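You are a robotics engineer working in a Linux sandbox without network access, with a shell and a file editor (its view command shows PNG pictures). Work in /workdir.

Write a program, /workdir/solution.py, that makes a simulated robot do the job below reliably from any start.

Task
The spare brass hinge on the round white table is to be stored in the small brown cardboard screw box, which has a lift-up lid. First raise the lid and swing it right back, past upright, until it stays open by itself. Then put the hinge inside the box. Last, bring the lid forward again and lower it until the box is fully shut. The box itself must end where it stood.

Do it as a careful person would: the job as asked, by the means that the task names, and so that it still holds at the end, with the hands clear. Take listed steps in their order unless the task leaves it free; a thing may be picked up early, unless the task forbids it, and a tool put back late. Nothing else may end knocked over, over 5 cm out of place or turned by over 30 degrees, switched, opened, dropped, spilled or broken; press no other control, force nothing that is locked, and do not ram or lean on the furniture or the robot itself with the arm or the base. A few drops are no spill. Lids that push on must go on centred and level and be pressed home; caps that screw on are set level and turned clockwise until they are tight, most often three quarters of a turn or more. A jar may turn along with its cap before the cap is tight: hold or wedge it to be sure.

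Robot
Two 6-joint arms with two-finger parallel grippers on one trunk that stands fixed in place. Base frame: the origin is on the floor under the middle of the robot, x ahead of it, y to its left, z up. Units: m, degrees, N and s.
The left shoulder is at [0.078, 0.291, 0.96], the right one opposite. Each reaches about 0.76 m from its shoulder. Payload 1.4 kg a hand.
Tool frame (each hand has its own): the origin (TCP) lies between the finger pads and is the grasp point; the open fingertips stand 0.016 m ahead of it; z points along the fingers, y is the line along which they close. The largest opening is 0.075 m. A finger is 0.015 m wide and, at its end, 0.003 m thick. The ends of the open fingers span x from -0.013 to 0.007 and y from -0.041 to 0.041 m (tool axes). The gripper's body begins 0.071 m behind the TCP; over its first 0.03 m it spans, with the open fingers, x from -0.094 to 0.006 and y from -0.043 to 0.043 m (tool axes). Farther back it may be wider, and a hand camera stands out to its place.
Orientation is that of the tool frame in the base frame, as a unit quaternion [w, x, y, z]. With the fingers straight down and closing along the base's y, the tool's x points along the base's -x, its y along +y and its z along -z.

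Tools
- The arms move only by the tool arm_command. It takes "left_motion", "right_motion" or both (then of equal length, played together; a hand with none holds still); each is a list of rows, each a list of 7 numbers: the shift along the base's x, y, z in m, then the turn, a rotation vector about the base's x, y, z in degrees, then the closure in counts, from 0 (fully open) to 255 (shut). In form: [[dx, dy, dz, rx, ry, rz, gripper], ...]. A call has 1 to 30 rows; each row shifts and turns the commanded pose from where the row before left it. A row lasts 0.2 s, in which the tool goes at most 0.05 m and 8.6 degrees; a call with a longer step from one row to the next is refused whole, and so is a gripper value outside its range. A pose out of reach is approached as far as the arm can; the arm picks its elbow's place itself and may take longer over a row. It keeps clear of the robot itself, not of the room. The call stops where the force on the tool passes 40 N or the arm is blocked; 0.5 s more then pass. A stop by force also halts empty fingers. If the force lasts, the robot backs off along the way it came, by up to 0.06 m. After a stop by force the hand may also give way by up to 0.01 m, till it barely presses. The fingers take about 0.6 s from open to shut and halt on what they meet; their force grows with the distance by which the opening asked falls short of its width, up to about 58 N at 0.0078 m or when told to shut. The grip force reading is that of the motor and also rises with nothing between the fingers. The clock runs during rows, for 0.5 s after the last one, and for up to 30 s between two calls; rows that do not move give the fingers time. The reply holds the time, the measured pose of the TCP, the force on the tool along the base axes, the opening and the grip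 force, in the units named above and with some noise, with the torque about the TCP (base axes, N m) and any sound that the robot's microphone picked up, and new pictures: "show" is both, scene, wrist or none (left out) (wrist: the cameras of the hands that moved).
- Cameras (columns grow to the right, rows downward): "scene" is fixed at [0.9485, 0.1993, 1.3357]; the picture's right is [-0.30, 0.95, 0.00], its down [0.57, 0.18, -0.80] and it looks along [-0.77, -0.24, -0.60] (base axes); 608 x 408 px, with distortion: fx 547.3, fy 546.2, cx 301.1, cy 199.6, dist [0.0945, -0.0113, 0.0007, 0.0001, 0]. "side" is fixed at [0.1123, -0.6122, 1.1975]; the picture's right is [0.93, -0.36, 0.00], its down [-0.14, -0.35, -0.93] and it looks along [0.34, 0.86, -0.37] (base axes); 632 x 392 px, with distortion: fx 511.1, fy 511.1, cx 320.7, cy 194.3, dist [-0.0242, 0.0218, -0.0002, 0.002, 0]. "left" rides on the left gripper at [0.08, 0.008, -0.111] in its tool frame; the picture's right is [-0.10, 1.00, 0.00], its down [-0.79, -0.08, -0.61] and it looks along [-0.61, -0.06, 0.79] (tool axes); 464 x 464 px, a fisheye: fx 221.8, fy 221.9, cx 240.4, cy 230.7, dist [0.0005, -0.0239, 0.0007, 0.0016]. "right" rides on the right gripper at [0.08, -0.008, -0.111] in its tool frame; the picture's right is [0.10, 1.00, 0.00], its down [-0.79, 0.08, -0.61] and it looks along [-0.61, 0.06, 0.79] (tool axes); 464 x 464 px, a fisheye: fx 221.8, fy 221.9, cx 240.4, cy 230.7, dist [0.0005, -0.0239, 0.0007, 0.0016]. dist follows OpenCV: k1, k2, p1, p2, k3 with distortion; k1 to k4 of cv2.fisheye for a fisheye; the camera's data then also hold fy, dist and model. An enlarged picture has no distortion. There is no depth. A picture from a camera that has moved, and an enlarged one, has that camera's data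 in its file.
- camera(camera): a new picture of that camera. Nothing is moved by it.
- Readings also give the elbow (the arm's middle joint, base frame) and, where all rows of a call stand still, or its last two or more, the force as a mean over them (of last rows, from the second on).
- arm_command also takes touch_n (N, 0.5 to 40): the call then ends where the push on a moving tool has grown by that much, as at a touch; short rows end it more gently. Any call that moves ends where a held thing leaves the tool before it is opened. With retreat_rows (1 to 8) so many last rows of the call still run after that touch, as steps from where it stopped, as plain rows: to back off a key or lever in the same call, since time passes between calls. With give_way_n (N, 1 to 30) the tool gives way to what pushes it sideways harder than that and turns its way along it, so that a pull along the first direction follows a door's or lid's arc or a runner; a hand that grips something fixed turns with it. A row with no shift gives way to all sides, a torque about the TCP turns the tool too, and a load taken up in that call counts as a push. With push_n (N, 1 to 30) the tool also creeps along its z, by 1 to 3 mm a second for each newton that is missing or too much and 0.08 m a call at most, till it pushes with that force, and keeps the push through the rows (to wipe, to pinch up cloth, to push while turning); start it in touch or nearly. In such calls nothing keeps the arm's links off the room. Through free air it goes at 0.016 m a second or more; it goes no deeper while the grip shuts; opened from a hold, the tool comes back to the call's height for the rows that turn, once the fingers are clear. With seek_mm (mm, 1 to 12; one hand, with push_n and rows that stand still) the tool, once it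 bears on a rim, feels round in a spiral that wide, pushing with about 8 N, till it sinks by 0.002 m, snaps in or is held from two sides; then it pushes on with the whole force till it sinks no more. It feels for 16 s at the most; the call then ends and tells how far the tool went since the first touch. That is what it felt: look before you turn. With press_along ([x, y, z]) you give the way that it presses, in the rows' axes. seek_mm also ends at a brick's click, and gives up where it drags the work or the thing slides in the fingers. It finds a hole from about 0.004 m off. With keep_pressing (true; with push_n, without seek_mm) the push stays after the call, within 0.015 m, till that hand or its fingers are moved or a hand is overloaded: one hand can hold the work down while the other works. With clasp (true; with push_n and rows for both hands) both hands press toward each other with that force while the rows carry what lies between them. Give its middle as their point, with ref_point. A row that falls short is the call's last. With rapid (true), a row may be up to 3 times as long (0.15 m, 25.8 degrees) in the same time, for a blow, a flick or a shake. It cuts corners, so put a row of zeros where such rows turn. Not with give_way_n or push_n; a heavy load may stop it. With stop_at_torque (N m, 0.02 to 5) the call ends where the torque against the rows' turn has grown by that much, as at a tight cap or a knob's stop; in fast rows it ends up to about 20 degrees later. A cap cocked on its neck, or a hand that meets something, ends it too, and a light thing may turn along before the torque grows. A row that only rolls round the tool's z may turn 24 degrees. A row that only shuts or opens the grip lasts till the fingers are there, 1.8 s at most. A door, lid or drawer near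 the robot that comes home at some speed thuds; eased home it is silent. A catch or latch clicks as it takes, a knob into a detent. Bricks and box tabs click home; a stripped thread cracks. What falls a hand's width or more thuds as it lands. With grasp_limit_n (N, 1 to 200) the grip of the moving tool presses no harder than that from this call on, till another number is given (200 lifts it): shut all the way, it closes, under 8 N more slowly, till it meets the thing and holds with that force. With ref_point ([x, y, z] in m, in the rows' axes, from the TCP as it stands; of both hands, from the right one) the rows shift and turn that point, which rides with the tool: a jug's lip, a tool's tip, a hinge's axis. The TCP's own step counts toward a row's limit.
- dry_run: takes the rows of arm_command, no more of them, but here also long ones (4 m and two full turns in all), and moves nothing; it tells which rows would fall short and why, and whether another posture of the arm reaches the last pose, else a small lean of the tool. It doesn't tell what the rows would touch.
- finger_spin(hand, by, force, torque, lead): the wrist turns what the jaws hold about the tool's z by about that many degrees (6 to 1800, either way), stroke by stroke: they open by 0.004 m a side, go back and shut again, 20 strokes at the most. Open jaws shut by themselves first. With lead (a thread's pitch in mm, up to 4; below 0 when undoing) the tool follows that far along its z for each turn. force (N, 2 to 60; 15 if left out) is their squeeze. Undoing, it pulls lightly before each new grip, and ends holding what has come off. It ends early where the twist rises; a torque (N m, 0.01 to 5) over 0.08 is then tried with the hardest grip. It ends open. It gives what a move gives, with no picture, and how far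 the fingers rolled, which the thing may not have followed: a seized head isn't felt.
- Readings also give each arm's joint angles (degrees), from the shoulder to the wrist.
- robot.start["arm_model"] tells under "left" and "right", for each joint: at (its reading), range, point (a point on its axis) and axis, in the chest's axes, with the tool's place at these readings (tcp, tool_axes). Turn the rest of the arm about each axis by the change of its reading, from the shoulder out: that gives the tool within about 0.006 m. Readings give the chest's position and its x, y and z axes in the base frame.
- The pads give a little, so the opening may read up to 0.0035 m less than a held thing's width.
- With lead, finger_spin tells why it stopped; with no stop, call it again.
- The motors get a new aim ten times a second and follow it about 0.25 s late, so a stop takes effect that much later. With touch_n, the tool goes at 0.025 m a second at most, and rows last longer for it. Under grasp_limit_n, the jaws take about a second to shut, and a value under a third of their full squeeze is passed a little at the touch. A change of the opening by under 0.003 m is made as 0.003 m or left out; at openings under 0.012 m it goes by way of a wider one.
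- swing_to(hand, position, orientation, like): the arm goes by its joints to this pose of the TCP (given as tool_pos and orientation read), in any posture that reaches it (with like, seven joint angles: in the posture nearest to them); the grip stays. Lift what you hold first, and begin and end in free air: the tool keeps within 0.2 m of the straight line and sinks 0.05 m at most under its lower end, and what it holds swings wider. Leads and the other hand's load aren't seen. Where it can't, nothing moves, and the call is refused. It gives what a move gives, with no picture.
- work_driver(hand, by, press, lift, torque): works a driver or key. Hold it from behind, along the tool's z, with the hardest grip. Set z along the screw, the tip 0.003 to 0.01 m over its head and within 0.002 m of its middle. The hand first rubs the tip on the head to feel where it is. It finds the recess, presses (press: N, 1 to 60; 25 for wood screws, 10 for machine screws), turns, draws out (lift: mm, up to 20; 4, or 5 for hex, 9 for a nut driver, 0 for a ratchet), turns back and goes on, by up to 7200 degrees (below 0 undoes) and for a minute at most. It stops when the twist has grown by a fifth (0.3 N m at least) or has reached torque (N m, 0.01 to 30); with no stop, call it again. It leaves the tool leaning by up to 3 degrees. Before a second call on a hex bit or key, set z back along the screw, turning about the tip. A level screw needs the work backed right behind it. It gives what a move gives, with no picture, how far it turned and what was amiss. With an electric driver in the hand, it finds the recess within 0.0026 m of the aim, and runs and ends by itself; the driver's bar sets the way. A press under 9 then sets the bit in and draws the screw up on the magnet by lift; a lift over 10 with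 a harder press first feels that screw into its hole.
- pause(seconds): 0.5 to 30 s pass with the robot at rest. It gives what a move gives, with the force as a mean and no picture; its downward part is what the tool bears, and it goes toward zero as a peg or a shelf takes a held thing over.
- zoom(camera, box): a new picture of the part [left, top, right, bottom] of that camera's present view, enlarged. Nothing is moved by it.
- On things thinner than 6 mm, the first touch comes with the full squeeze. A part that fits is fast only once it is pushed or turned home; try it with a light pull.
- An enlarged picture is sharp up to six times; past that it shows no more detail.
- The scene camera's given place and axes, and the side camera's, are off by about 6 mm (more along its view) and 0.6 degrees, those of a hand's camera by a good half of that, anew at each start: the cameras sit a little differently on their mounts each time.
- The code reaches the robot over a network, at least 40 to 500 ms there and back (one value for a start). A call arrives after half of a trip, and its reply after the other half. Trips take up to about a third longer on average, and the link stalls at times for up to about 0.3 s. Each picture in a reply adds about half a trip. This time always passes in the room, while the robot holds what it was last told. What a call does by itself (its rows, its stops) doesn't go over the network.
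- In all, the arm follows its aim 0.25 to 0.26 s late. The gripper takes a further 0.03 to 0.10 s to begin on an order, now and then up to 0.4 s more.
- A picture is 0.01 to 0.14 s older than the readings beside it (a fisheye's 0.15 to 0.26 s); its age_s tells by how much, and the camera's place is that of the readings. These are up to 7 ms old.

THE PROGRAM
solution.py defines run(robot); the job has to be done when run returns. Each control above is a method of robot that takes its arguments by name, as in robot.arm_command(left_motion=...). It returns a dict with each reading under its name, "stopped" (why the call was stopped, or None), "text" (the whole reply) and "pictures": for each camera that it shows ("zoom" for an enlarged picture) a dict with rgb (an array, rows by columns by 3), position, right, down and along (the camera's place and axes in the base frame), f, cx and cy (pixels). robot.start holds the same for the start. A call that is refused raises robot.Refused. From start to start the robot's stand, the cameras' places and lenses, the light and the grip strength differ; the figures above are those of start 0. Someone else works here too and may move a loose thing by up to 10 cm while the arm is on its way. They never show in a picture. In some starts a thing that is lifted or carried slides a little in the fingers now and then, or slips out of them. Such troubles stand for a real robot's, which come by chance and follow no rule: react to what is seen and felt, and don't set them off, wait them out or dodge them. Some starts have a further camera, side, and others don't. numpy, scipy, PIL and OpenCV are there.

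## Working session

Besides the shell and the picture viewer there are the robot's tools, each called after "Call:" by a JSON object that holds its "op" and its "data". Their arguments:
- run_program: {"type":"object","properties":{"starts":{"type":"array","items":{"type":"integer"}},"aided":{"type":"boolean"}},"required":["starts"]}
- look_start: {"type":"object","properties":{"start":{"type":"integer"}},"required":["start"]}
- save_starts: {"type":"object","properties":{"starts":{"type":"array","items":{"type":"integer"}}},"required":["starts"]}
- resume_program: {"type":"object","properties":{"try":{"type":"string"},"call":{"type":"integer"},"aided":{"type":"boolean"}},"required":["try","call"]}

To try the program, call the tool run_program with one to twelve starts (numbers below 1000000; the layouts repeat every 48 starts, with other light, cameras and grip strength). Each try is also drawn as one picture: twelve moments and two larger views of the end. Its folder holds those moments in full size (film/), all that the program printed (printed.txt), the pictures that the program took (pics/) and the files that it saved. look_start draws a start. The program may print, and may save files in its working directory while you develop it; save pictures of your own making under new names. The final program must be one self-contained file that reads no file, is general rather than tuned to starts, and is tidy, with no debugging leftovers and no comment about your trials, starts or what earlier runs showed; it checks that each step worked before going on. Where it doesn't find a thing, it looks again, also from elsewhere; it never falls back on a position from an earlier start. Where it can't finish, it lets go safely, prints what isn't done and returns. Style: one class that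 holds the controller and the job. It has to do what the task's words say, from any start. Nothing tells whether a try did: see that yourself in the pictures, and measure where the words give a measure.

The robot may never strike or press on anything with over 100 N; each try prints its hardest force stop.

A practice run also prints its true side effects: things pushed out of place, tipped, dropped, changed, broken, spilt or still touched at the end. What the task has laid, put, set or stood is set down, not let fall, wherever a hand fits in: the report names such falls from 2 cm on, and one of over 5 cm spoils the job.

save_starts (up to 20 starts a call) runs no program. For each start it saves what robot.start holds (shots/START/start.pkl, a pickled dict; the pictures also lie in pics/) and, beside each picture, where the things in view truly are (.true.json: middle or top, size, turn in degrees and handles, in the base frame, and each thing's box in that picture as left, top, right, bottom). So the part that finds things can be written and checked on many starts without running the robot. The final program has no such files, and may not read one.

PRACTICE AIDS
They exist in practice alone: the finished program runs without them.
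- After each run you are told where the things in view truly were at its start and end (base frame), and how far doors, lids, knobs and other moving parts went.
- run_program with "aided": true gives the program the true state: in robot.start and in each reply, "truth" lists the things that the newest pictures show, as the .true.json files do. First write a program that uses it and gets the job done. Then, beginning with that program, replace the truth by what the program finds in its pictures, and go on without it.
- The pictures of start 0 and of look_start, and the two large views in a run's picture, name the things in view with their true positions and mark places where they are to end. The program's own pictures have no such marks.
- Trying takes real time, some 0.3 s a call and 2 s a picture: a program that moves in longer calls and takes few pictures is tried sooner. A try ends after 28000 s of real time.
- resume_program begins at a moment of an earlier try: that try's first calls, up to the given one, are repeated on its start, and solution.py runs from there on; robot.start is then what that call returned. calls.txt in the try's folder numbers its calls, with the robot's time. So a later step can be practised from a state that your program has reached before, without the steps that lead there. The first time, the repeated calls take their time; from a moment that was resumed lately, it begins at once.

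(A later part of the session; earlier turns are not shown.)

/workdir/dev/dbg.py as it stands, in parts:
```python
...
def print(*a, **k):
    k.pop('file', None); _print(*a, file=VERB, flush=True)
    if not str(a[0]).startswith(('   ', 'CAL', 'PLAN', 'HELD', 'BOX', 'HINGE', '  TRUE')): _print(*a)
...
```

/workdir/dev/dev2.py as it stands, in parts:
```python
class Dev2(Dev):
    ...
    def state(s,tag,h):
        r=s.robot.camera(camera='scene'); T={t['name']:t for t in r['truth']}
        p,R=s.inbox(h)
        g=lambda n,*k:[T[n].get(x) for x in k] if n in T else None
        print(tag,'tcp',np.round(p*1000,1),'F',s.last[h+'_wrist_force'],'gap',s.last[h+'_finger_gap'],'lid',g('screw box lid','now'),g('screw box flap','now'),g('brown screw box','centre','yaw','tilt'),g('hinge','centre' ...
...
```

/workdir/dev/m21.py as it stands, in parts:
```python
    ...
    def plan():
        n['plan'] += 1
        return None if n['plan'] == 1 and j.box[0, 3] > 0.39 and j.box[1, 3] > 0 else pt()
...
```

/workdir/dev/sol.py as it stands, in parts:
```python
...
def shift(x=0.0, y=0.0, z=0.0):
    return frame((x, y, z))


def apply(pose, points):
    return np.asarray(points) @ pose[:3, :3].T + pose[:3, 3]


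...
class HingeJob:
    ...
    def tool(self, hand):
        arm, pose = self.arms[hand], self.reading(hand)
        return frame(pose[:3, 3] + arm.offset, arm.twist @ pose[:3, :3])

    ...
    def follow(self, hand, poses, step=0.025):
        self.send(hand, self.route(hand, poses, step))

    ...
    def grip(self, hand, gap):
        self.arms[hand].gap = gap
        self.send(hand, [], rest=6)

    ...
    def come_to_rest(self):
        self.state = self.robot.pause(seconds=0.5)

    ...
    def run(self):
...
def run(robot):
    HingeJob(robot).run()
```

```bash
cd /workdir; for s in 12 2 3 5; do echo == $s; grep -A400 "^PLAN" runs/032_start$s/verbose.txt | sed 's/ lag \[[^]]*\]//' | awk '/^PLAN/{print substr($0,1,60)} /^   low/{n=split($0,a," "); l=a[n-3]" "a[n-2]" Fz "a[n]} /^HELD/{printf "   [%s] %s\n", l, $0} /gap 0.0$/{print "  ", l, "||", $0} /FAIL/{print substr($0,1,80)}' | cut -c1-170; done; sed -n 20,32p runs/032_start12/calls.txt | cut -c1-200
```

```text
== 12
PLAN ('right', '[-0.8  0.  18.7] [  0. -20.   0.]', array([-
   [0.3,-0,5 0.4,-1,5 Fz 8.2] HELD [ 0.6  1.  20.2] [ -1.8 -19.5   0. ] 0.0055
   [0.3,-0,5 0.4,-1,5 Fz 8.2] HELD [ 0.4  0.4 20.5] [ -1.8 -19.6  -0. ] 0.0055
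PLAN ('right', '[ 2.1  0.  18.6] [  0. -10.   0.]', array([-
   [0.8,0,4 0.9,-0,4 Fz 8.5] HELD [ 3.9  0.4 18.8] [-0.4 -8.3 -0.2] 0.0057
   0.8,0,4 0.9,-0,4 Fz 8.5 ||    go r t=112 [ -22.2 -147.5   68.6] err [-6.5 -1.1 17.8] [ 9.7 -3.6 21.3] Fz -0.1 gap 0.0
PLAN ('right', '[ 2.1  0.  18.6] [  0. -10.   0.]', array([-
   [1.2,-0,4 1.3,0,4 Fz 7.5] HELD [ 4.6  0.7 17.7] [-1.5 -8.7 -0.1] 0.0057
   [1.2,-0,4 1.3,0,4 Fz 7.5] HELD [ 3.1  2.9 20.3] [ -9.4 -12.8  -0.3] 0.0056
PLAN ('right', '[-0.8  0.  18.7] [  0. -20.   0.]', array([-
   2.2,-0,5 2.2,0,5 Fz 6.6 ||    go r t=222 [ -32.4 -135.7   58.7] err [-3.8  0.3 -4.6] [0.  0.8 0. ] Fz -0.9 gap 0.0
   FAIL pick_hinge the right arm stopped: stopped in row 7 (right hand): the hel
PLAN ('right', '[ 2.1  0.  18.6] [  0. -10.   0.]', array([-
   0.1,0,4 -0.1,0,4 Fz 7.2 ||    go r t=267 [ -39.4 -134.9   58.6] err [-4.   1.  -2.5] [-0.1  0.9  0.1] Fz 0.5 gap 0.0
   FAIL pick_hinge the right arm stopped: stopped in row 6 (right hand): the hel
PLAN ('right', '[ 2.1  0.  18.6] [  0. -10.   0.]', array([-
   [-0.2,0,4 -0.2,0,3 Fz 8.8] HELD [ 2.8  0.5 19.1] [-0.4 -8.6 -0.3] 0.0057
   -0.2,0,4 -0.2,0,3 Fz 8.8 ||    go r t=318 [ -42.  -133.6   68.6] err [-1.4 -0.1 -3.4] [0.  0.3 0.3] Fz 0.3 gap 0.0
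== 2
PLAN ('right', '[ 0.  0. 18.] [0. 0. 0.]', array([-11.8, -11
   [0.1,0,7 0.4,-0,6 Fz 5.3] HELD [ 2.1  1.1 19.1] [-0.8  1.5 -0.2] 0.0058
   [0.1,0,7 0.4,-0,6 Fz 5.3] HELD [ 1.8  1.1 18.7] [-1.   1.5  0. ] 0.0058
PLAN ('right', '[ 0.  0. 18.] [0. 0. 0.]', array([-11.8, -11
   [-0.7,0,7 -0.7,0,6 Fz 6.1] HELD [ 0.2  1.4 19.9] [-2.1  1.3  0. ] 0.0056
   [-0.7,0,7 -0.7,0,6 Fz 6.1] HELD [ 0.4  1.3 19.6] [-2.4  1.2  0.2] 0.0056
PLAN ('right', '[ 0.  0. 18.] [  0.   0. 180.]', array([ 11.
   FAIL pick_hinge the hinge no longer lay where it had been seen
PLAN ('right', '[ 0.  0. 18.] [0. 0. 0.]', array([-11.8, -11
   [0.6,0,7 0.6,0,7 Fz 8.3] HELD [ 1.6 -0.3 19.6] [-1.   1.1 -0.4] 0.0058
   [0.6,0,7 0.6,0,7 Fz 8.3] HELD [ 1.9 -0.  19.9] [-3.3  2.2  0.2] 0.006
PLAN ('right', '[ 0.  0. 18.] [0. 0. 0.]', array([-11.8, -11
   [0.7,-0,7 0.7,-0,7 Fz 8.2] HELD [ 0.1 -0.8 20. ] [0.2 1.5 0.2] 0.0056
   0.7,-0,7 0.7,-0,7 Fz 8.2 ||    go r t=239 [-112.5 -157.7   68. ] err [-1.5  2.4  0.2] [0.3 0.2 0.2] Fz -0.9 gap 0.0
PLAN ('right', '[ 0.  0. 18.] [0. 0. 0.]', array([-11.8, -11
   [0.9,0,7 1.0,0,7 Fz 5.6] HELD [ 1.5 -0.  19.2] [-1.1  1.5 -0.1] 0.0058
   [0.9,0,7 1.0,0,7 Fz 5.6] HELD [ 1.4  0.9 20. ] [-5.6  0.9 -0.2] 0.006
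== 3
PLAN ('right', '[ 0.  0. 18.] [0. 0. 0.]', array([-11.8, -11
   [1.8,-0,6 1.8,-0,6 Fz 6.4] HELD [ 3.1 -0.3 18.6] [-0.2  2.7  0. ] 0.0059
   [1.8,-0,6 1.8,-0,6 Fz 6.4] HELD [ 3.2 -0.5 18.9] [0.1 2.9 0.1] 0.0059
PLAN ('right', '[ 0.  0. 18.] [0. 0. 0.]', array([-11.8, -11
   FAIL pick_hinge the hinge no longer lay where it had been seen
PLAN ('right', '[ 0.8 -0.  18.7] [ 31.3  -0.  177.3]', array
   [0.9,0,6 1.0,0,6 Fz 7.3] HELD [ 0.8 -1.3 21.5] [ -29.6    4.6 -177.1] 0.0056
PLAN ('right', '[ 0.8 -0.  18.7] [ 31.3  -0.  177.3]', array
   [1.1,0,6 1.2,1,6 Fz 7.6] HELD [-0.2 -1.  21.4] [ -29.4    4.3 -177.2] 0.0056
PLAN ('right', '[ 0.8 -0.  18.7] [ 31.3  -0.  177.3]', array
   [0.2,-0,6 0.3,-0,6 Fz 6.9] HELD [ 0.7 -0.9 21.2] [ -28.6    3.8 -177.3] 0.0056
PLAN ('left', '[ 0.8 -0.  18.7] [ 31.3  -0.  177.3]', array(
   [0.0,-1,4 -0.2,-1,4 Fz 8.1] HELD [-0.9 -0.2 20.7] [ -30.3    2.8 -177.1] 0.0056
   [0.0,-1,4 -0.2,-1,4 Fz 8.1] HELD [-0.9 -0.1 21.2] [ -30.2    2.8 -177.1] 0.0056
   0.0,-1,4 -0.2,-1,4 Fz 8.1 ||    go l t=413 [  38.8 -138.5  110. ] err [-1.9  2.6 -6.2] [ 0.5  0.2 -0.2] Fz -2.0 gap 0.0
   FAIL let_go the left arm stopped: stopped in row 5 (left hand): the held thin
== 5
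PLAN ('right', '[ 0.  0. 18.] [  0.   0. 180.]', array([ 11.
   FAIL pick_hinge the hinge no longer lay where it had been seen
PLAN ('right', '[ 0.  0. 18.] [  0.   0. 180.]', array([ 11.
   [-0.9,-0,6 -1.0,-0,6 Fz 9.5] HELD [-0.6 -2.3 19.4] [ -4.2  -3.7 179.8] 0.0056
   -0.9,-0,6 -1.0,-0,6 Fz 9.5 ||    go r t=72 [  22.8 -126.6   68. ] err [-1.6  0.9 -1.7] [0.  0.3 0.1] Fz 0.6 gap 0.0
PLAN ('right', '[ 0.  0. 18.] [  0.   0. 180.]', array([ 11.
   [-0.1,-0,6 0.1,0,5 Fz 9.3] HELD [-1.2 -1.4 18.1] [ -3.2  -1.3 179.8] 0.0058
   [-0.1,-0,6 0.1,0,5 Fz 9.3] HELD [-1.1 -3.  19.1] [ -3.8  -8.8 179.7] 0.0059
PLAN ('right', '[ 0.  0. 18.] [  0.   0. 180.]', array([ 11.
   [-0.5,0,6 -0.3,0,6 Fz 7.7] HELD [-0.7 -1.8 18.3] [   3.6    2.3 -179.9] 0.0058
   [-0.5,0,6 -0.3,0,6 Fz 7.7] HELD [-0.8 -1.6 18.6] [   2.5    3.4 -179.8] 0.0056
PLAN ('right', '[ 0.  0. 18.] [  0.   0. 180.]', array([ 11.
   [-0.8,0,6 -0.6,0,5 Fz 9.6] HELD [-0.1 -1.8 19.1] [ -3.7  -3.5 179.8] 0.0056
   [-0.8,0,6 -0.6,0,5 Fz 9.6] HELD [-0.1 -2.  19.4] [   3.4    4.  -179.9] 0.0056
PLAN ('right', '[ 0.  0. 18.] [0. 0. 0.]', array([-11.8, -11
   [0.7,0,6 1.2,0,6 Fz 10.7] HELD [ 2.   1.8 18.3] [-1.2  1.9 -0.3] 0.0058
   [0.7,0,6 1.2,0,6 Fz 10.7] HELD [ 2.1  3.2 19.6] [-5.7  2.7 -0.2] 0.0059
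20 19.1 s arm_command
21 20.2 s pause
22 20.3 s zoom
23 22.1 s arm_command
24 23.4 s pause
25 23.6 s zoom
26 25.1 s arm_command
27 26.2 s pause
28 26.4 s zoom
29 27.5 s arm_command
30 28.5 s arm_command
31 29.6 s arm_command
32 30.6 s arm_command
```

```bash
cd /workdir; cat > dev/m23.py <<'E'
import os
def MAIN(j):
    n = int(os.getcwd().split('start')[-1]) if 'start' in os.getcwd() else int(abs(j.state['left_tool_pos'][0]) * 1e4)
    along = ALONG[n % len(ALONG)]
    sg, done = j.see_grasp, []
    def see_grasp(plan):
        sg(plan)
        if 'put_hinge' in j.stack and not done:
            done.append(1); h = plan.hand
            side = np.sign(apply(inv(j.box), j.tool(h)[:3, 3])[1])
            j.follow(h, [j.box @ shift(0, side * along, 0.089) @ plan.bed @ plan.held], 0.01)
            j.grip(h, 0.013); j.arms[h].gap = 0
            j.come_to_rest()
            T = {t['name']: t for c in j.fixed_cameras + [h] for t in j.robot.camera(camera=c)['truth']}
            print('DROP', along, T.get('hinge', {}).get('centre'), T.get('hinge', {}).get('yaw'), T.get('hinge', {}).get('tilt'))
            raise RuntimeError('dropped')
    j.see_grasp = see_grasp
    j.run()
ALONG = [0.09, 0.075, 0.062, 0.05, 0.038, 0.025]
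ATTEMPTS = 4
E
cat dev/sol.py dev/dbg.py dev/m23.py > solution.py
```

```text
(no output)
```

Call:
{"op": "run_program", "data": {"starts": [30,31,32,33,34,35], "aided": true}}

```text
start 30: the program ran to its end; ended at 196 s after 180 calls; force stops 0; side effects: none; picture: runs/033_start30/film.png
truly, at the start (base frame, m): screw box lid middle [0.372, -0.204, 0.771], turned to -0.0 degrees (shut 0.0, open 150.0); hinge middle [0.314, -0.351, 0.723], turned 45.0 degrees; brown screw box middle [0.375, -0.205, 0.745], turned 75.0 degrees; screw box flap middle [0.415, -0.216, 0.77], turned to 4.0 degrees (shut 90.0, open 0.0)
truly, at the end (base frame, m): screw box lid middle [0.315, -0.162, 0.791], turned to 142.9 degrees (shut 0.0, open 150.0); hinge middle [0.32, -0.274, 0.723], turned 169.0 degrees; brown screw box middle [0.373, -0.181, 0.745], turned 72.0 degrees; screw box flap middle [0.282, -0.151, 0.817], turned to 1.4 degrees (shut 90.0, open 0.0); wood screw middle [0.351, -0.21, 0.727], turned 74.0 degrees; wood screw middle [0.37, -0.214, 0.727], turned 75.0 degrees; wood screw middle [0.388, -0.221, 0.727], turned 71.0 degrees; wood screw middle [0.341, -0.208, 0.727], turned -106.0 degrees; wood screw middle [0.36, -0.214, 0.727], turned -107.0 degrees; wood screw middle [0.38, -0.217, 0.727], turned -108.0 degrees; wood screw middle [0.366, -0.157, 0.727], turned 73.0 degrees; wood screw middle [0.386, -0.159, 0.727], turned 73.0 degrees; wood screw middle [0.375, -0.163, 0.727], turned -109.0 degrees; wood screw middle [0.356, -0.156, 0.727], turned -106.0 degrees
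truly, parts that move: screw box lid turns from 0 (shut) to 150 (open) degrees: -0 at the start, -0 to 142.9 on the way, 142.9 at the end; screw box flap turns from 90 (shut) to 0 (open) degrees: 4 at the start, 1.3 to 4 on the way, 1.4 at the end
STROKE left (70, 68) 25
LID 142.7
DROP 0.09 [0.32, -0.274, 0.723] 169.0 0
Setback: dropped.
Setback: a pose is beyond the reach of the left arm.
Setback: a pose is beyond the reach of the left arm.
Setback: a pose is beyond the reach of the left arm.
Not done: putting the hinge into the box, shutting the lid, leaving the box where it stood

start 31: the program ran to its end; ended at 239 s after 234 calls; force stops 0; side effects: none; picture: runs/033_start31/film.png
truly, at the start (base frame, m): screw box lid middle [0.358, 0.019, 0.771], turned to -0.0 degrees (shut 0.0, open 150.0); hinge middle [0.42, -0.126, 0.723], turned 90.0 degrees; brown screw box middle [0.36, 0.02, 0.745], turned 120.0 degrees; screw box flap middle [0.396, 0.041, 0.77], turned to 4.0 degrees (shut 90.0, open 0.0); mud kitchen frame middle [0.676, 0.221, 0.72], turned 121.0 degrees
truly, at the end (base frame, m): screw box lid middle [0.296, -0.005, 0.787], turned to 149.9 degrees (shut 0.0, open 150.0); hinge middle [0.384, -0.069, 0.723], turned -153.0 degrees; brown screw box middle [0.352, 0.024, 0.745], turned 117.0 degrees; long rail middle [0.465, -0.581, 0.83], turned 180.0 degrees; screw box flap middle [0.262, -0.022, 0.809], turned to 0.5 degrees (shut 90.0, open 0.0); long rail middle [0.48, -0.578, 0.81], turned -180.0 degrees; wood screw middle [0.337, 0.044, 0.727], turned -64.0 degrees; wood screw middle [0.318, 0.037, 0.727], turned -61.0 degrees; wood screw middle [0.363, 0.058, 0.727], turned 118.0 degrees; wood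 screw middle [0.344, 0.052, 0.727], turned 118.0 degrees; wood screw middle [0.328, 0.039, 0.727], turned 118.0 degrees; short rail middle [0.31, -0.7, 0.81], turned -179.0 degrees; wood screw middle [0.353, -0.009, 0.727], turned 118.0 degrees; wood screw middle [0.344, -0.013, 0.727], turned -63.0 degrees; wood screw middle [0.378, 0.007, 0.727], turned -63.0 degrees; wood screw middle [0.363, -0.005, 0.727], turned -64.0 degrees
truly, parts that move: screw box lid turns from 0 (shut) to 150 (open) degrees: -0 at the start, -0 to 149.9 on the way, 149.9 at the end; screw box flap turns from 90 (shut) to 0 (open) degrees: 4 at the start, 0.4 to 4 on the way, 0.5 at the end
STROKE left (62, 50) 9
LID 151.0
DROP 0.075 [0.384, -0.069, 0.723] -153.0 0
Setback: dropped.
Setback: a pose is beyond the reach of the right arm.
Setback: a pose is beyond the reach of the right arm.
Setback: the left arm stopped: out of reach.
Not done: putting the hinge into the box, shutting the lid, leaving the box where it stood

start 32: the program ran to its end; ended at 255 s after 203 calls; force stops 0; side effects: none; picture: runs/033_start32/film.png
truly, at the start (base frame, m): screw box lid middle [0.408, 0.069, 0.771], turned to -0.0 degrees (shut 0.0, open 150.0); hinge middle [0.47, -0.076, 0.723], turned 90.0 degrees; brown screw box middle [0.41, 0.07, 0.745], turned 120.0 degrees; screw box flap middle [0.446, 0.091, 0.77], turned to 4.0 degrees (shut 90.0, open 0.0)
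truly, at the end (base frame, m): screw box lid middle [0.355, 0.04, 0.788], turned to 148.4 degrees (shut 0.0, open 150.0); hinge middle [0.451, -0.013, 0.723], turned -147.0 degrees; brown screw box middle [0.407, 0.074, 0.745], turned 123.0 degrees; long rail middle [0.515, -0.531, 0.83], turned 180.0 degrees; long rail middle [0.53, -0.528, 0.81], turned -180.0 degrees; wood screw middle [0.371, 0.085, 0.727], turned -56.0 degrees; screw box flap middle [0.324, 0.02, 0.811], turned to 0.9 degrees (shut 90.0, open 0.0); short rail middle [0.36, -0.65, 0.81], turned -179.0 degrees; wood screw middle [0.414, 0.109, 0.727], turned 123.0 degrees; wood screw middle [0.381, 0.088, 0.727], turned 123.0 degrees; corner block middle [0.08, -0.645, 0.822], turned 98.0 degrees; wood screw middle [0.419, 0.046, 0.727], turned -59.0 degrees; wood screw middle [0.401, 0.037, 0.727], turned -59.0 degrees; wood screw middle [0.444, 0.063, 0.727], turned 122.0 degrees; wood screw middle [0.426, 0.054, 0.727], turned 123.0 degrees; wood screw middle [0.41, 0.042, 0.727], turned 123.0 degrees
truly, parts that move: screw box lid turns from 0 (shut) to 150 (open) degrees: -0 at the start, -0 to 148.4 on the way, 148.4 at the end; screw box flap turns from 90 (shut) to 0 (open) degrees: 4 at the start, 0.9 to 4 on the way, 0.9 at the end
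STROKE left (70, 62) 6
LID 147.5
Setback: the hinge no longer lay where it had been seen.
Setback: the right arm stopped: stopped in row 7 (right hand): the held thing left the tool; the commanded pose is now the measured one.
DROP 0.062 [0.451, -0.013, 0.723] -147.0 0
Setback: dropped.
Setback: a pose is beyond the reach of the left arm.
Not done: putting the hinge into the box, shutting the lid, leaving the box where it stood

start 33: the program ran to its end; ended at 250 s after 190 calls; force stops 0; side effects: none; picture: runs/033_start33/film.png
truly, at the start (base frame, m): screw box lid middle [0.372, -0.204, 0.771], turned to -0.0 degrees (shut 0.0, open 150.0); hinge middle [0.314, -0.351, 0.723], turned 45.0 degrees; brown screw box middle [0.375, -0.205, 0.745], turned 75.0 degrees; screw box flap middle [0.415, -0.216, 0.77], turned to 4.0 degrees (shut 90.0, open 0.0)
truly, at the end (base frame, m): screw box lid middle [0.314, -0.191, 0.791], turned to 141.9 degrees (shut 0.0, open 150.0); hinge middle [0.321, -0.42, 0.723], turned 4.0 degrees; brown screw box middle [0.372, -0.206, 0.745], turned 76.0 degrees; screw box flap middle [0.28, -0.183, 0.818], turned to 0.2 degrees (shut 90.0, open 0.0); wood screw middle [0.351, -0.23, 0.727], turned 77.0 degrees; wood screw middle [0.342, -0.226, 0.727], turned -105.0 degrees; wood screw middle [0.361, -0.233, 0.727], turned -106.0 degrees; wood screw middle [0.364, -0.177, 0.727], turned 76.0 degrees; wood screw middle [0.355, -0.171, 0.727], turned -103.0 degrees; wood screw middle [0.374, -0.179, 0.727], turned -105.0 degrees; long rail middle [0.024, -0.704, 0.83], turned 135.0 degrees
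truly, parts that move: screw box lid turns from 0 (shut) to 150 (open) degrees: -0 at the start, -0 to 141.9 on the way, 141.9 at the end; screw box flap turns from 90 (shut) to 0 (open) degrees: 4 at the start, 0.2 to 4 on the way, 0.2 at the end
STROKE left (70, 68) 20
LID 141.7
Setback: the hinge no longer lay where it had been seen.
Setback: the right arm stopped: stopped in row 7 (right hand): the held thing left the tool; the commanded pose is now the measured one.
Setback: the right arm stopped: stopped in row 5 (right hand): the held thing left the tool; the commanded pose is now the measured one.
Setback: the right arm stopped: stopped in row 6 (right hand): the held thing left the tool; the commanded pose is now the measured one.
Not done: putting the hinge into the box, shutting the lid, leaving the box where it stood

start 34: the program ran to its end; ended at 234 s after 188 calls; force stops 0; side effects: none; picture: runs/033_start34/film.png
truly, at the start (base frame, m): screw box lid middle [0.358, 0.019, 0.771], turned to -0.0 degrees (shut 0.0, open 150.0); hinge middle [0.42, -0.126, 0.723], turned 90.0 degrees; brown screw box middle [0.36, 0.02, 0.745], turned 120.0 degrees; screw box flap middle [0.396, 0.041, 0.77], turned to 4.0 degrees (shut 90.0, open 0.0); mud kitchen frame middle [0.676, 0.221, 0.72], turned 121.0 degrees
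truly, at the end (base frame, m): screw box lid middle [0.308, -0.012, 0.788], turned to 147.8 degrees (shut 0.0, open 150.0); hinge middle [0.359, -0.005, 0.743], turned -150.0 degrees; brown screw box middle [0.362, 0.019, 0.745], turned 120.0 degrees; screw box flap middle [0.276, -0.03, 0.812], turned to 0.7 degrees (shut 90.0, open 0.0); long rail middle [0.465, -0.581, 0.83], turned 180.0 degrees; long rail middle [0.48, -0.578, 0.81], turned -180.0 degrees; wood screw middle [0.34, 0.047, 0.727], turned -61.0 degrees; short rail middle [0.31, -0.7, 0.81], turned -179.0 degrees; wood screw middle [0.322, 0.036, 0.727], turned -58.0 degrees; wood screw middle [0.35, 0.053, 0.727], turned 123.0 degrees; wood screw middle [0.331, 0.042, 0.727], turned 120.0 degrees
truly, parts that move: screw box lid turns from 0 (shut) to 150 (open) degrees: -0 at the start, -0 to 147.8 on the way, 147.8 at the end; screw box flap turns from 90 (shut) to 0 (open) degrees: 4 at the start, 0.7 to 4 on the way, 0.7 at the end
STROKE left (68, 55) 7
LID 147.2
DROP 0.038 [0.359, -0.005, 0.743] -150.0 25
Setback: dropped.
Setback: a pose is beyond the reach of the left arm.
Setback: a pose is beyond the reach of the left arm.
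Setback: a pose is beyond the reach of the left arm.
Not done: putting the hinge into the box, shutting the lid, leaving the box where it stood

start 35: the program ran to its end; ended at 225 s after 165 calls; force stops 0; side effects: none; picture: runs/033_start35/film.png
truly, at the start (base frame, m): screw box lid middle [0.408, 0.069, 0.771], turned to -0.0 degrees (shut 0.0, open 150.0); hinge middle [0.47, -0.076, 0.723], turned 90.0 degrees; brown screw box middle [0.41, 0.07, 0.745], turned 120.0 degrees; screw box flap middle [0.446, 0.091, 0.77], turned to 4.0 degrees (shut 90.0, open 0.0)
truly, at the end (base frame, m): screw box lid middle [0.355, 0.038, 0.788], turned to 148.9 degrees (shut 0.0, open 150.0); hinge middle [0.43, 0.06, 0.743], turned 30.0 degrees; brown screw box middle [0.409, 0.07, 0.745], turned 120.0 degrees; long rail middle [0.515, -0.531, 0.83], turned 180.0 degrees; short rail middle [0.36, -0.65, 0.81], turned -179.0 degrees; long rail middle [0.53, -0.528, 0.81], turned -180.0 degrees; screw box flap middle [0.322, 0.019, 0.811], turned to 1.0 degrees (shut 90.0, open 0.0); wood screw middle [0.405, 0.108, 0.727], turned -56.0 degrees; wood screw middle [0.387, 0.097, 0.727], turned -60.0 degrees; wood screw middle [0.37, 0.087, 0.727], turned -58.0 degrees; wood screw middle [0.401, 0.105, 0.727], turned 122.0 degrees; corner block middle [0.08, -0.645, 0.822], turned 98.0 degrees; wood screw middle [0.378, 0.092, 0.726], turned 120.0 degrees
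truly, parts that move: screw box lid turns from 0 (shut) to 150 (open) degrees: -0 at the start, -0 to 148.9 on the way, 148.9 at the end; screw box flap turns from 90 (shut) to 0 (open) degrees: 4 at the start, 0.9 to 4 on the way, 1 at the end
STROKE left (70, 68) 6
LID 148.4
Setback: the hinge no longer lay where it had been seen.
Setback: a pose is beyond the reach of the left arm.
Setback: the hinge lay too far off and had to be pulled nearer.
DROP 0.025 [0.43, 0.06, 0.743] 30.0 25
Setback: dropped.
Not done: putting the hinge into the box, shutting the lid, leaving the box where it stood
```

```bash
cd /workdir; f() { sed 's/ lag \[[^]]*\]//' runs/033_start$1/verbose.txt | grep -v "fit#.*share 0.[0-4]" | cut -c1-200; }; f 30 | sed -n '/^DROP/,$p' | head -48; echo =======; f 34 | sed -n '/^DROP/,$p' | head -34
```

```text
DROP 0.09 [0.32, -0.274, 0.723] 169.0 0
   FAIL put_hinge dropped
Setback: dropped.
   go r t=114 [ -31.9 -167.    45.1] err [-1.1 -0.6 -1.4] [ 0.   0.2 -0.2] Fz 2.1 gap 0.0
   low -0.7,-1,16 -0.8,0,13 -0.3,-0,9 -0.4,0,6 0.3,-0,3 0.6,0,0 Fz 2.0
   go r t=125 [ -29.5 -171.4   79.6] err [ 0.7  0.4 -0.4] [ 0.1 -0.  -0.2] Fz -2.3 gap 0.013
   go r t=127 [ -28.8 -171.   160. ] err [-0.1  0.1 -0.1] [0.  0.1 0.1] Fz -1.4 gap 0.013
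   go r t=129 [ -46.4 -177.8  293.3] err [-0.3  0.4  0.4] [ 0.2 -0.2 -0.1] Fz 0.2 gap 0.013
  TRUE let go lid [142.9] [1.4] box [[0.373, -0.181, 0.745], 72.0, 0] hinge [[0.32, -0.274, 0.723], 169.0, 0]
   fit#21 hinge n=62 share 0.50 purity 0.81 []
   go l t=145 [-143.1  338.6  253.3] err [ 1.2 -0.6 -1.9] [ 0.1  0.1 -0.1] Fz -1.9 gap 0.075
   fit#26 hinge n=65 share 0.51 purity 0.88 []
   go l t=146 [-10.8 270.9 253.3] err [-131.1   67.1   -1.9] [ 0.1  0.1 -0.1] Fz -1.2 gap 0.075
   FAIL find_hinge a pose is beyond the reach of the left arm
Setback: a pose is beyond the reach of the left arm.
   go l t=152 [-238.5  499.3  293.3] err [0.8 0.1 1.9] [ 0.3 -0.2  0.2] Fz -0.7 gap 0.075
  TRUE let go lid [142.9] [1.4] box [[0.373, -0.181, 0.745], 72.0, 0] hinge [[0.32, -0.274, 0.723], 169.0, 0]
   go l t=167 [-143.1  338.6  253.3] err [ 2.4 -1.8 -1.5] [ 0.1 -0.   0. ] Fz -1.6 gap 0.075
   go l t=168 [-10.8 270.9 253.3] err [-129.7   65.8   -1.5] [ 0.1 -0.1  0. ] Fz -2.0 gap 0.075
   FAIL find_hinge a pose is beyond the reach of the left arm
Setback: a pose is beyond the reach of the left arm.
   go l t=174 [-238.5  499.3  293.3] err [ 0.2 -1.6  1.2] [ 0.2  0.2 -0.3] Fz -2.1 gap 0.075
  TRUE let go lid [142.9] [1.4] box [[0.373, -0.181, 0.745], 72.0, 0] hinge [[0.32, -0.274, 0.723], 169.0, 0]
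   fit#47 hinge n=116 share 0.63 purity 0.98 []
   go l t=189 [-143.1  338.6  253.3] err [ 1.  -1.3 -1.9] [ 0.2  0.  -0.2] Fz -0.9 gap 0.075
   fit#55 hinge n=64 share 0.50 purity 0.84 []
   go l t=190 [-10.8 270.9 253.3] err [-131.3   66.4   -1.9] [ 0.2  0.  -0.2] Fz -0.8 gap 0.075
   FAIL find_hinge a pose is beyond the reach of the left arm
Setback: a pose is beyond the reach of the left arm.
   go l t=195 [-238.5  499.3  293.3] err [-0.1  0.7  0.6] [ 0.2 -0.1  0.2] Fz -2.2 gap 0.075
  TRUE let go lid [142.9] [1.4] box [[0.373, -0.181, 0.745], 72.0, 0] hinge [[0.32, -0.274, 0.723], 169.0, 0]
Not done: putting the hinge into the box, shutting the lid, leaving the box where it stood
=======
DROP 0.038 [0.359, -0.005, 0.743] -150.0 25
   FAIL put_hinge dropped
Setback: dropped.
   go r t=128 [ -23.4 -176.7   36. ] err [-1.  -0.2 -2.5] [-0.   0.2 -0. ] Fz 1.4 gap 0.0
   low -2.3,-0,14 0.2,-1,10 1.8,-1,9 -1.2,1,5 -2.6,0,1 Fz 2.4
   go r t=139 [ -25.2 -175.6   71.2] err [-0.6 -0.2 -3.4] [0.1 0.2 0.1] Fz -2.0 gap 0.013
   go r t=142 [ -25.8 -175.9  160. ] err [-0.9  0.1 -1.5] [-0.1  0.1  0.1] Fz -1.1 gap 0.013
   go r t=145 [-261.8 -269.8  275.9] err [-2.3 -1.6 -1.8] [ 0.2  0.4 -0.1] Fz -1.5 gap 0.013
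  TRUE let go lid [147.8] [0.7] box [[0.362, 0.019, 0.745], 120.0, 0] hinge [[0.359, -0.005, 0.743], -150.0, 25]
   fit#18 hinge n=110 share 0.51 purity 0.98 []
   go l t=166 [ 41.7 154.9 235.9] err [-0.6 -1.9  1.2] [-0.1  0.2  0.1] Fz -2.1 gap 0.0749
   go l t=167 [ 86.8  13.3 235.9] err [-45.7 139.7   1.3] [-0.1  0.2  0.1] Fz -1.2 gap 0.0749
   FAIL find_hinge a pose is beyond the reach of the left arm
Setback: a pose is beyond the reach of the left arm.
   go l t=175 [ 88.7 335.8 275.9] err [0.7 1.9 1. ] [ 0.1 -0.2  0.3] Fz -2.8 gap 0.0749
  TRUE let go lid [147.8] [0.7] box [[0.362, 0.019, 0.745], 120.0, 0] hinge [[0.359, -0.005, 0.743], -150.0, 25]
   fit#32 hinge n=111 share 0.51 purity 0.97 []
   fit#36 hinge n=72 share 0.53 purity 0.85 []
   go l t=196 [ 41.7 154.9 235.9] err [ 1.8 -1.2 -0.7] [ 0.1  0.  -0.2] Fz -1.0 gap 0.0749
   fit#39 hinge n=102 share 0.52 purity 0.97 []
   go l t=197 [ 86.8  13.3 235.9] err [-43.3 140.4  -0.7] [ 0.1  0.  -0.2] Fz -1.7 gap 0.0749
   FAIL find_hinge a pose is beyond the reach of the left arm
Setback: a pose is beyond the reach of the left arm.
   go l t=204 [ 88.7 335.8 275.9] err [-3.4  0.   1.9] [0.1 0.1 0.4] Fz -2.7 gap 0.0749
  TRUE let go lid [147.8] [0.7] box [[0.362, 0.019, 0.745], 120.0, 0] hinge [[0.359, -0.005, 0.743], -150.0, 25]
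   fit#46 hinge n=141 share 0.51 purity 0.99 []
   fit#50 hinge n=72 share 0.53 purity 0.82 []
   go l t=225 [ 41.7 154.9 235.9] err [-1.5 -0.4 -0.1] [-0.1  0.2  0.1] Fz -1.8 gap 0.0749
   go l t=226 [ 86.8  13.3 235.9] err [-46.5 141.2  -0.1] [-0.1  0.2  0.1] Fz -1.7 gap 0.0749
   FAIL find_hinge a pose is beyond the reach of the left arm
Setback: a pose is beyond the reach of the left arm.
   go l t=234 [ 88.7 335.8 275.9] err [-0.6  1.6  3.7] [0.1 0.1 0.4] Fz -1.4 gap 0.0749
  TRUE let go lid [147.8] [0.7] box [[0.362, 0.019, 0.745], 120.0, 0] hinge [[0.359, -0.005, 0.743], -150.0, 25]
Not done: putting the hinge into the box, shutting the lid, leaving the box where it stood
```

```bash
cd /workdir; f() { sed 's/ lag \[[^]]*\]//' runs/033_start$1/verbose.txt | grep -v "fit#.*share 0.[0-4]" | cut -c1-170; }; f 31 | sed -n '/^DROP/,$p' | tail -n +9 | grep -v "^Setback\|TRUE" | head -42; echo =======; f 35 | sed -n '/^Setback: the hinge no/,/^DROP/p' | grep -v "corr\|^Setback" | head -42
```

```text
   fit#29 hinge n=46 share 0.52 purity 0.87 []
   go l t=146 [ 51.7 150.2 240.5] err [-0.8 -0.9 -0.6] [ 0.2  0.  -0. ] Fz -1.1 gap 0.075
   go l t=152 [ 94.9   8.  240.5] err [ 0.5  0.7 -1.5] [-0.4 -0.3 -0.1] Fz -2.7 gap 0.075
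   go l t=157 [207.7 196.8 240.5] err [-1.   1.   0.6] [ 0.1  0.2 -0.1] Fz 2.2 gap 0.075
   go l t=162 [101.1 330.4 280.5] err [-1.5 -0.1  1.7] [ 0.3  0.1 -0.1] Fz 1.8 gap 0.075
   go r t=165 [-121.4 -140.4  240.5] err [ 1.  -0.7 -2.7] [ 0.3 -0.2 -0.1] Fz -1.3 gap 0.013
   fit#39 hinge n=75 share 0.50 purity 0.81 []
   go r t=166 [  24.3 -111.   240.5] err [-144.7  -30.2   -2.6] [ 0.3 -0.2 -0.1] Fz -1.2 gap 0.013
   FAIL find_hinge a pose is beyond the reach of the right arm
   go r t=171 [-256.7 -269.3  280.5] err [-1.5 -1.2 -0.6] [-0.   0.4  0.3] Fz -1.9 gap 0.013
   fit#53 hinge n=46 share 0.51 purity 0.92 []
   go l t=187 [ 51.7 150.2 240.5] err [-0.3 -0.  -1.1] [ 0.3  0.5 -0.2] Fz -1.6 gap 0.075
   go l t=193 [ 94.9   8.  240.5] err [ 0.3  0.1 -0.1] [-0.6 -0.3  0.1] Fz 1.5 gap 0.075
   go l t=198 [207.7 196.8 240.5] err [ 1.1 -0.   0.3] [0.2 0.  0.2] Fz 1.6 gap 0.075
   go l t=204 [101.1 330.4 280.5] err [-0.5 -0.1  0.9] [ 0.1  0.1 -0.1] Fz 2.3 gap 0.075
   go r t=206 [-121.4 -140.4  240.5] err [-0.4  1.8 -1.4] [0.4 0.1 0.1] Fz -2.1 gap 0.013
   go r t=207 [  24.3 -111.   240.5] err [-146.1  -27.7   -1.3] [0.4 0.1 0.1] Fz -0.8 gap 0.013
   FAIL find_hinge a pose is beyond the reach of the right arm
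   go r t=213 [-256.7 -269.3  280.5] err [-2.4 -0.8 -1. ] [-0.1  0.4  0.1] Fz -0.5 gap 0.013
   fit#79 hinge n=46 share 0.53 purity 0.90 []
   go l t=228 [ 51.7 150.2 240.5] err [ 0.2 -0.5 -0.8] [ 0.2  0.6 -0.2] Fz -1.4 gap 0.075
   go l t=234 [ 94.9   8.  240.5] err [ 0.1  2.1 -0.9] [-0.2 -0.3 -0.1] Fz -0.2 gap 0.075
   FAIL find_hinge the left arm stopped: out of reach
   go l t=238 [101.1 330.4 280.5] err [-2.9  1.8 -2.8] [0.8 0.5 0.2] Fz 0.5 gap 0.075
Not done: putting the hinge into the box, shutting the lid, leaving the box where it stood
=======
   go r t=78 [ -22.8 -172.6  121.7] err [-0.9 -1.1  0.2] [ 0.   0.3 -0.2] Fz -0.9 gap 0.0281
   go r t=80 [ -23.7 -173.7  140. ] err [ 0.   0.  -1.2] [ 0. -0.  0.] Fz -1.0 gap 0.0281
   go r t=81 [ -23.7 -173.7  140. ] err [-0.5  0.1  1. ] [-0.   0.2 -0. ] Fz -0.3 gap 0.0281
   go r t=85 [-322.1 -300.5  290.8] err [-0.2  0.   2.1] [-0.4 -0.4 -0.1] Fz 0.7 gap 0.0281
  TRUE let go lid [148.1] [0.9] box [[0.409, 0.069, 0.745], 120.0, 0] hinge [[0.564, -0.066, 0.723], 32.0, 0]
   fit#12 hinge n=166 share 0.78 purity 0.97 []
HINGE [0.551, -0.073, 0.709] yaw 122.0
   dry 1 ['every row is in reach']
PLAN ('left', '[ 3.7 -0.  18.4] [ 46.6  -0.  173.9]', array([-11.8, -11.8,  89.4]), 1)
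CAL left [-2.  -2.4 -1.2]
   go l t=92 [ -4.8   3.7 137.7] err [-4.3  3.5 -4.9] [ 0.8  0.2 -0.1] Fz 0.0 gap 0.0749
   fit#13 box n=129 share 0.75 purity 0.96 [149.1]
   BRASS False
   keep#14
   go l t=93 [  52.9 -193.    98.4] err [-63.9 212.9  37.6] [  2.5 -17.8  -1.9] Fz 0.5 gap 0.0749
   FAIL pick_hinge a pose is beyond the reach of the left arm
   go l t=97 [-25.9  45.3 182.4] err [-2.1  2.  -0.9] [ 0.2 -0.1 -0.1] Fz -1.2 gap 0.0284
   go l t=100 [ 25.7 306.8 290.8] err [0.3 1.8 0.2] [0.1 0.4 0.3] Fz -4.0 gap 0.0284
  TRUE let go lid [148.1] [0.9] box [[0.409, 0.069, 0.745], 120.0, 0] hinge [[0.564, -0.066, 0.723], 32.0, 0]
   fit#16 hinge n=166 share 0.78 purity 0.97 []
HINGE [0.551, -0.073, 0.709] yaw 122.0
   dry 0 []
PLAN None
   dry 1 ['every row is in reach']
CAL right [-5.6  3.5  6.4]
   go r t=112 [  65.  -197.8   79.4] err [-0.2  0.1 -1.8] [ 0.1  0.1 -0. ] Fz 0.5 gap 0.004
   fit#17 hinge n=89 share 0.86 purity 0.86 []
   go r t=115 [  70.  -195.4   44.4] err [-1.7 -0.4 -1.3] [-0.1  0.1  0. ] Fz 1.7 gap 0.004
   fit#18 hinge n=77 share 0.85 purity 0.85 []
   low -1.7,-1,30 -2.8,1,25 -0.3,1,25 -2.4,1,18 0.9,0,20 1.0,-0,17 1.8,0,16 0.4,0,12 -1.1,0,7 1.0,0,7 2.2,-0,6 2.7,-0,6 2.6,-0,6 2.6,0,6 2.7,-1,6 2.3,-1,6 2.1,0,6 2.0,0,6
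   go r t=143 [   7.2 -189.5   69.4] err [-0.2 -0.3 -1.4] [-0.1 -0.1 -0.1] Fz -1.6 gap 0.004
  TRUE drawn lid [148.1] [0.9] box [[0.409, 0.069, 0.745], 120.0, 0] hinge [[0.517, -0.089, 0.723], 26.0, 0]
   go r t=147 [ -24.6 -187.2  113. ] err [-1.9 -0.6 -3. ] [-0.  -0.1 -0. ] Fz -1.2 gap 0.004
   go r t=149 [ -26.5 -187.8  160. ] err [-3.1  0.4 -2.4] [-0.1  0.   0.1] Fz -2.3 gap 0.004
   go r t=152 [-322.1 -300.5  290.8] err [-2.6  2.8 -1.6] [-0.1  0.2 -0.1] Fz -0.8 gap 0.004
  TRUE let go lid [148.1] [0.9] box [[0.409, 0.069, 0.745], 120.0, 0] hinge [[0.517, -0.089, 0.723], 26.0, 0]
   fit#20 hinge n=159 share 0.95 purity 0.95 []
HINGE [0.502, -0.095, 0.709] yaw 116.4
   dry 1 ['every row is in reach']
PLAN ('right', '[ 0.  0. 18.] [0. 0. 0.]', array([-11.8, -11.8,  89.4]), 22)
CAL right [-5.6  3.5  6.4]
   go r t=161 [ -4.7   0.  137.4] err [-0.3  2.8 -2.6] [ 0.3 -0.2  0. ] Fz -0.7 gap 0.004
```

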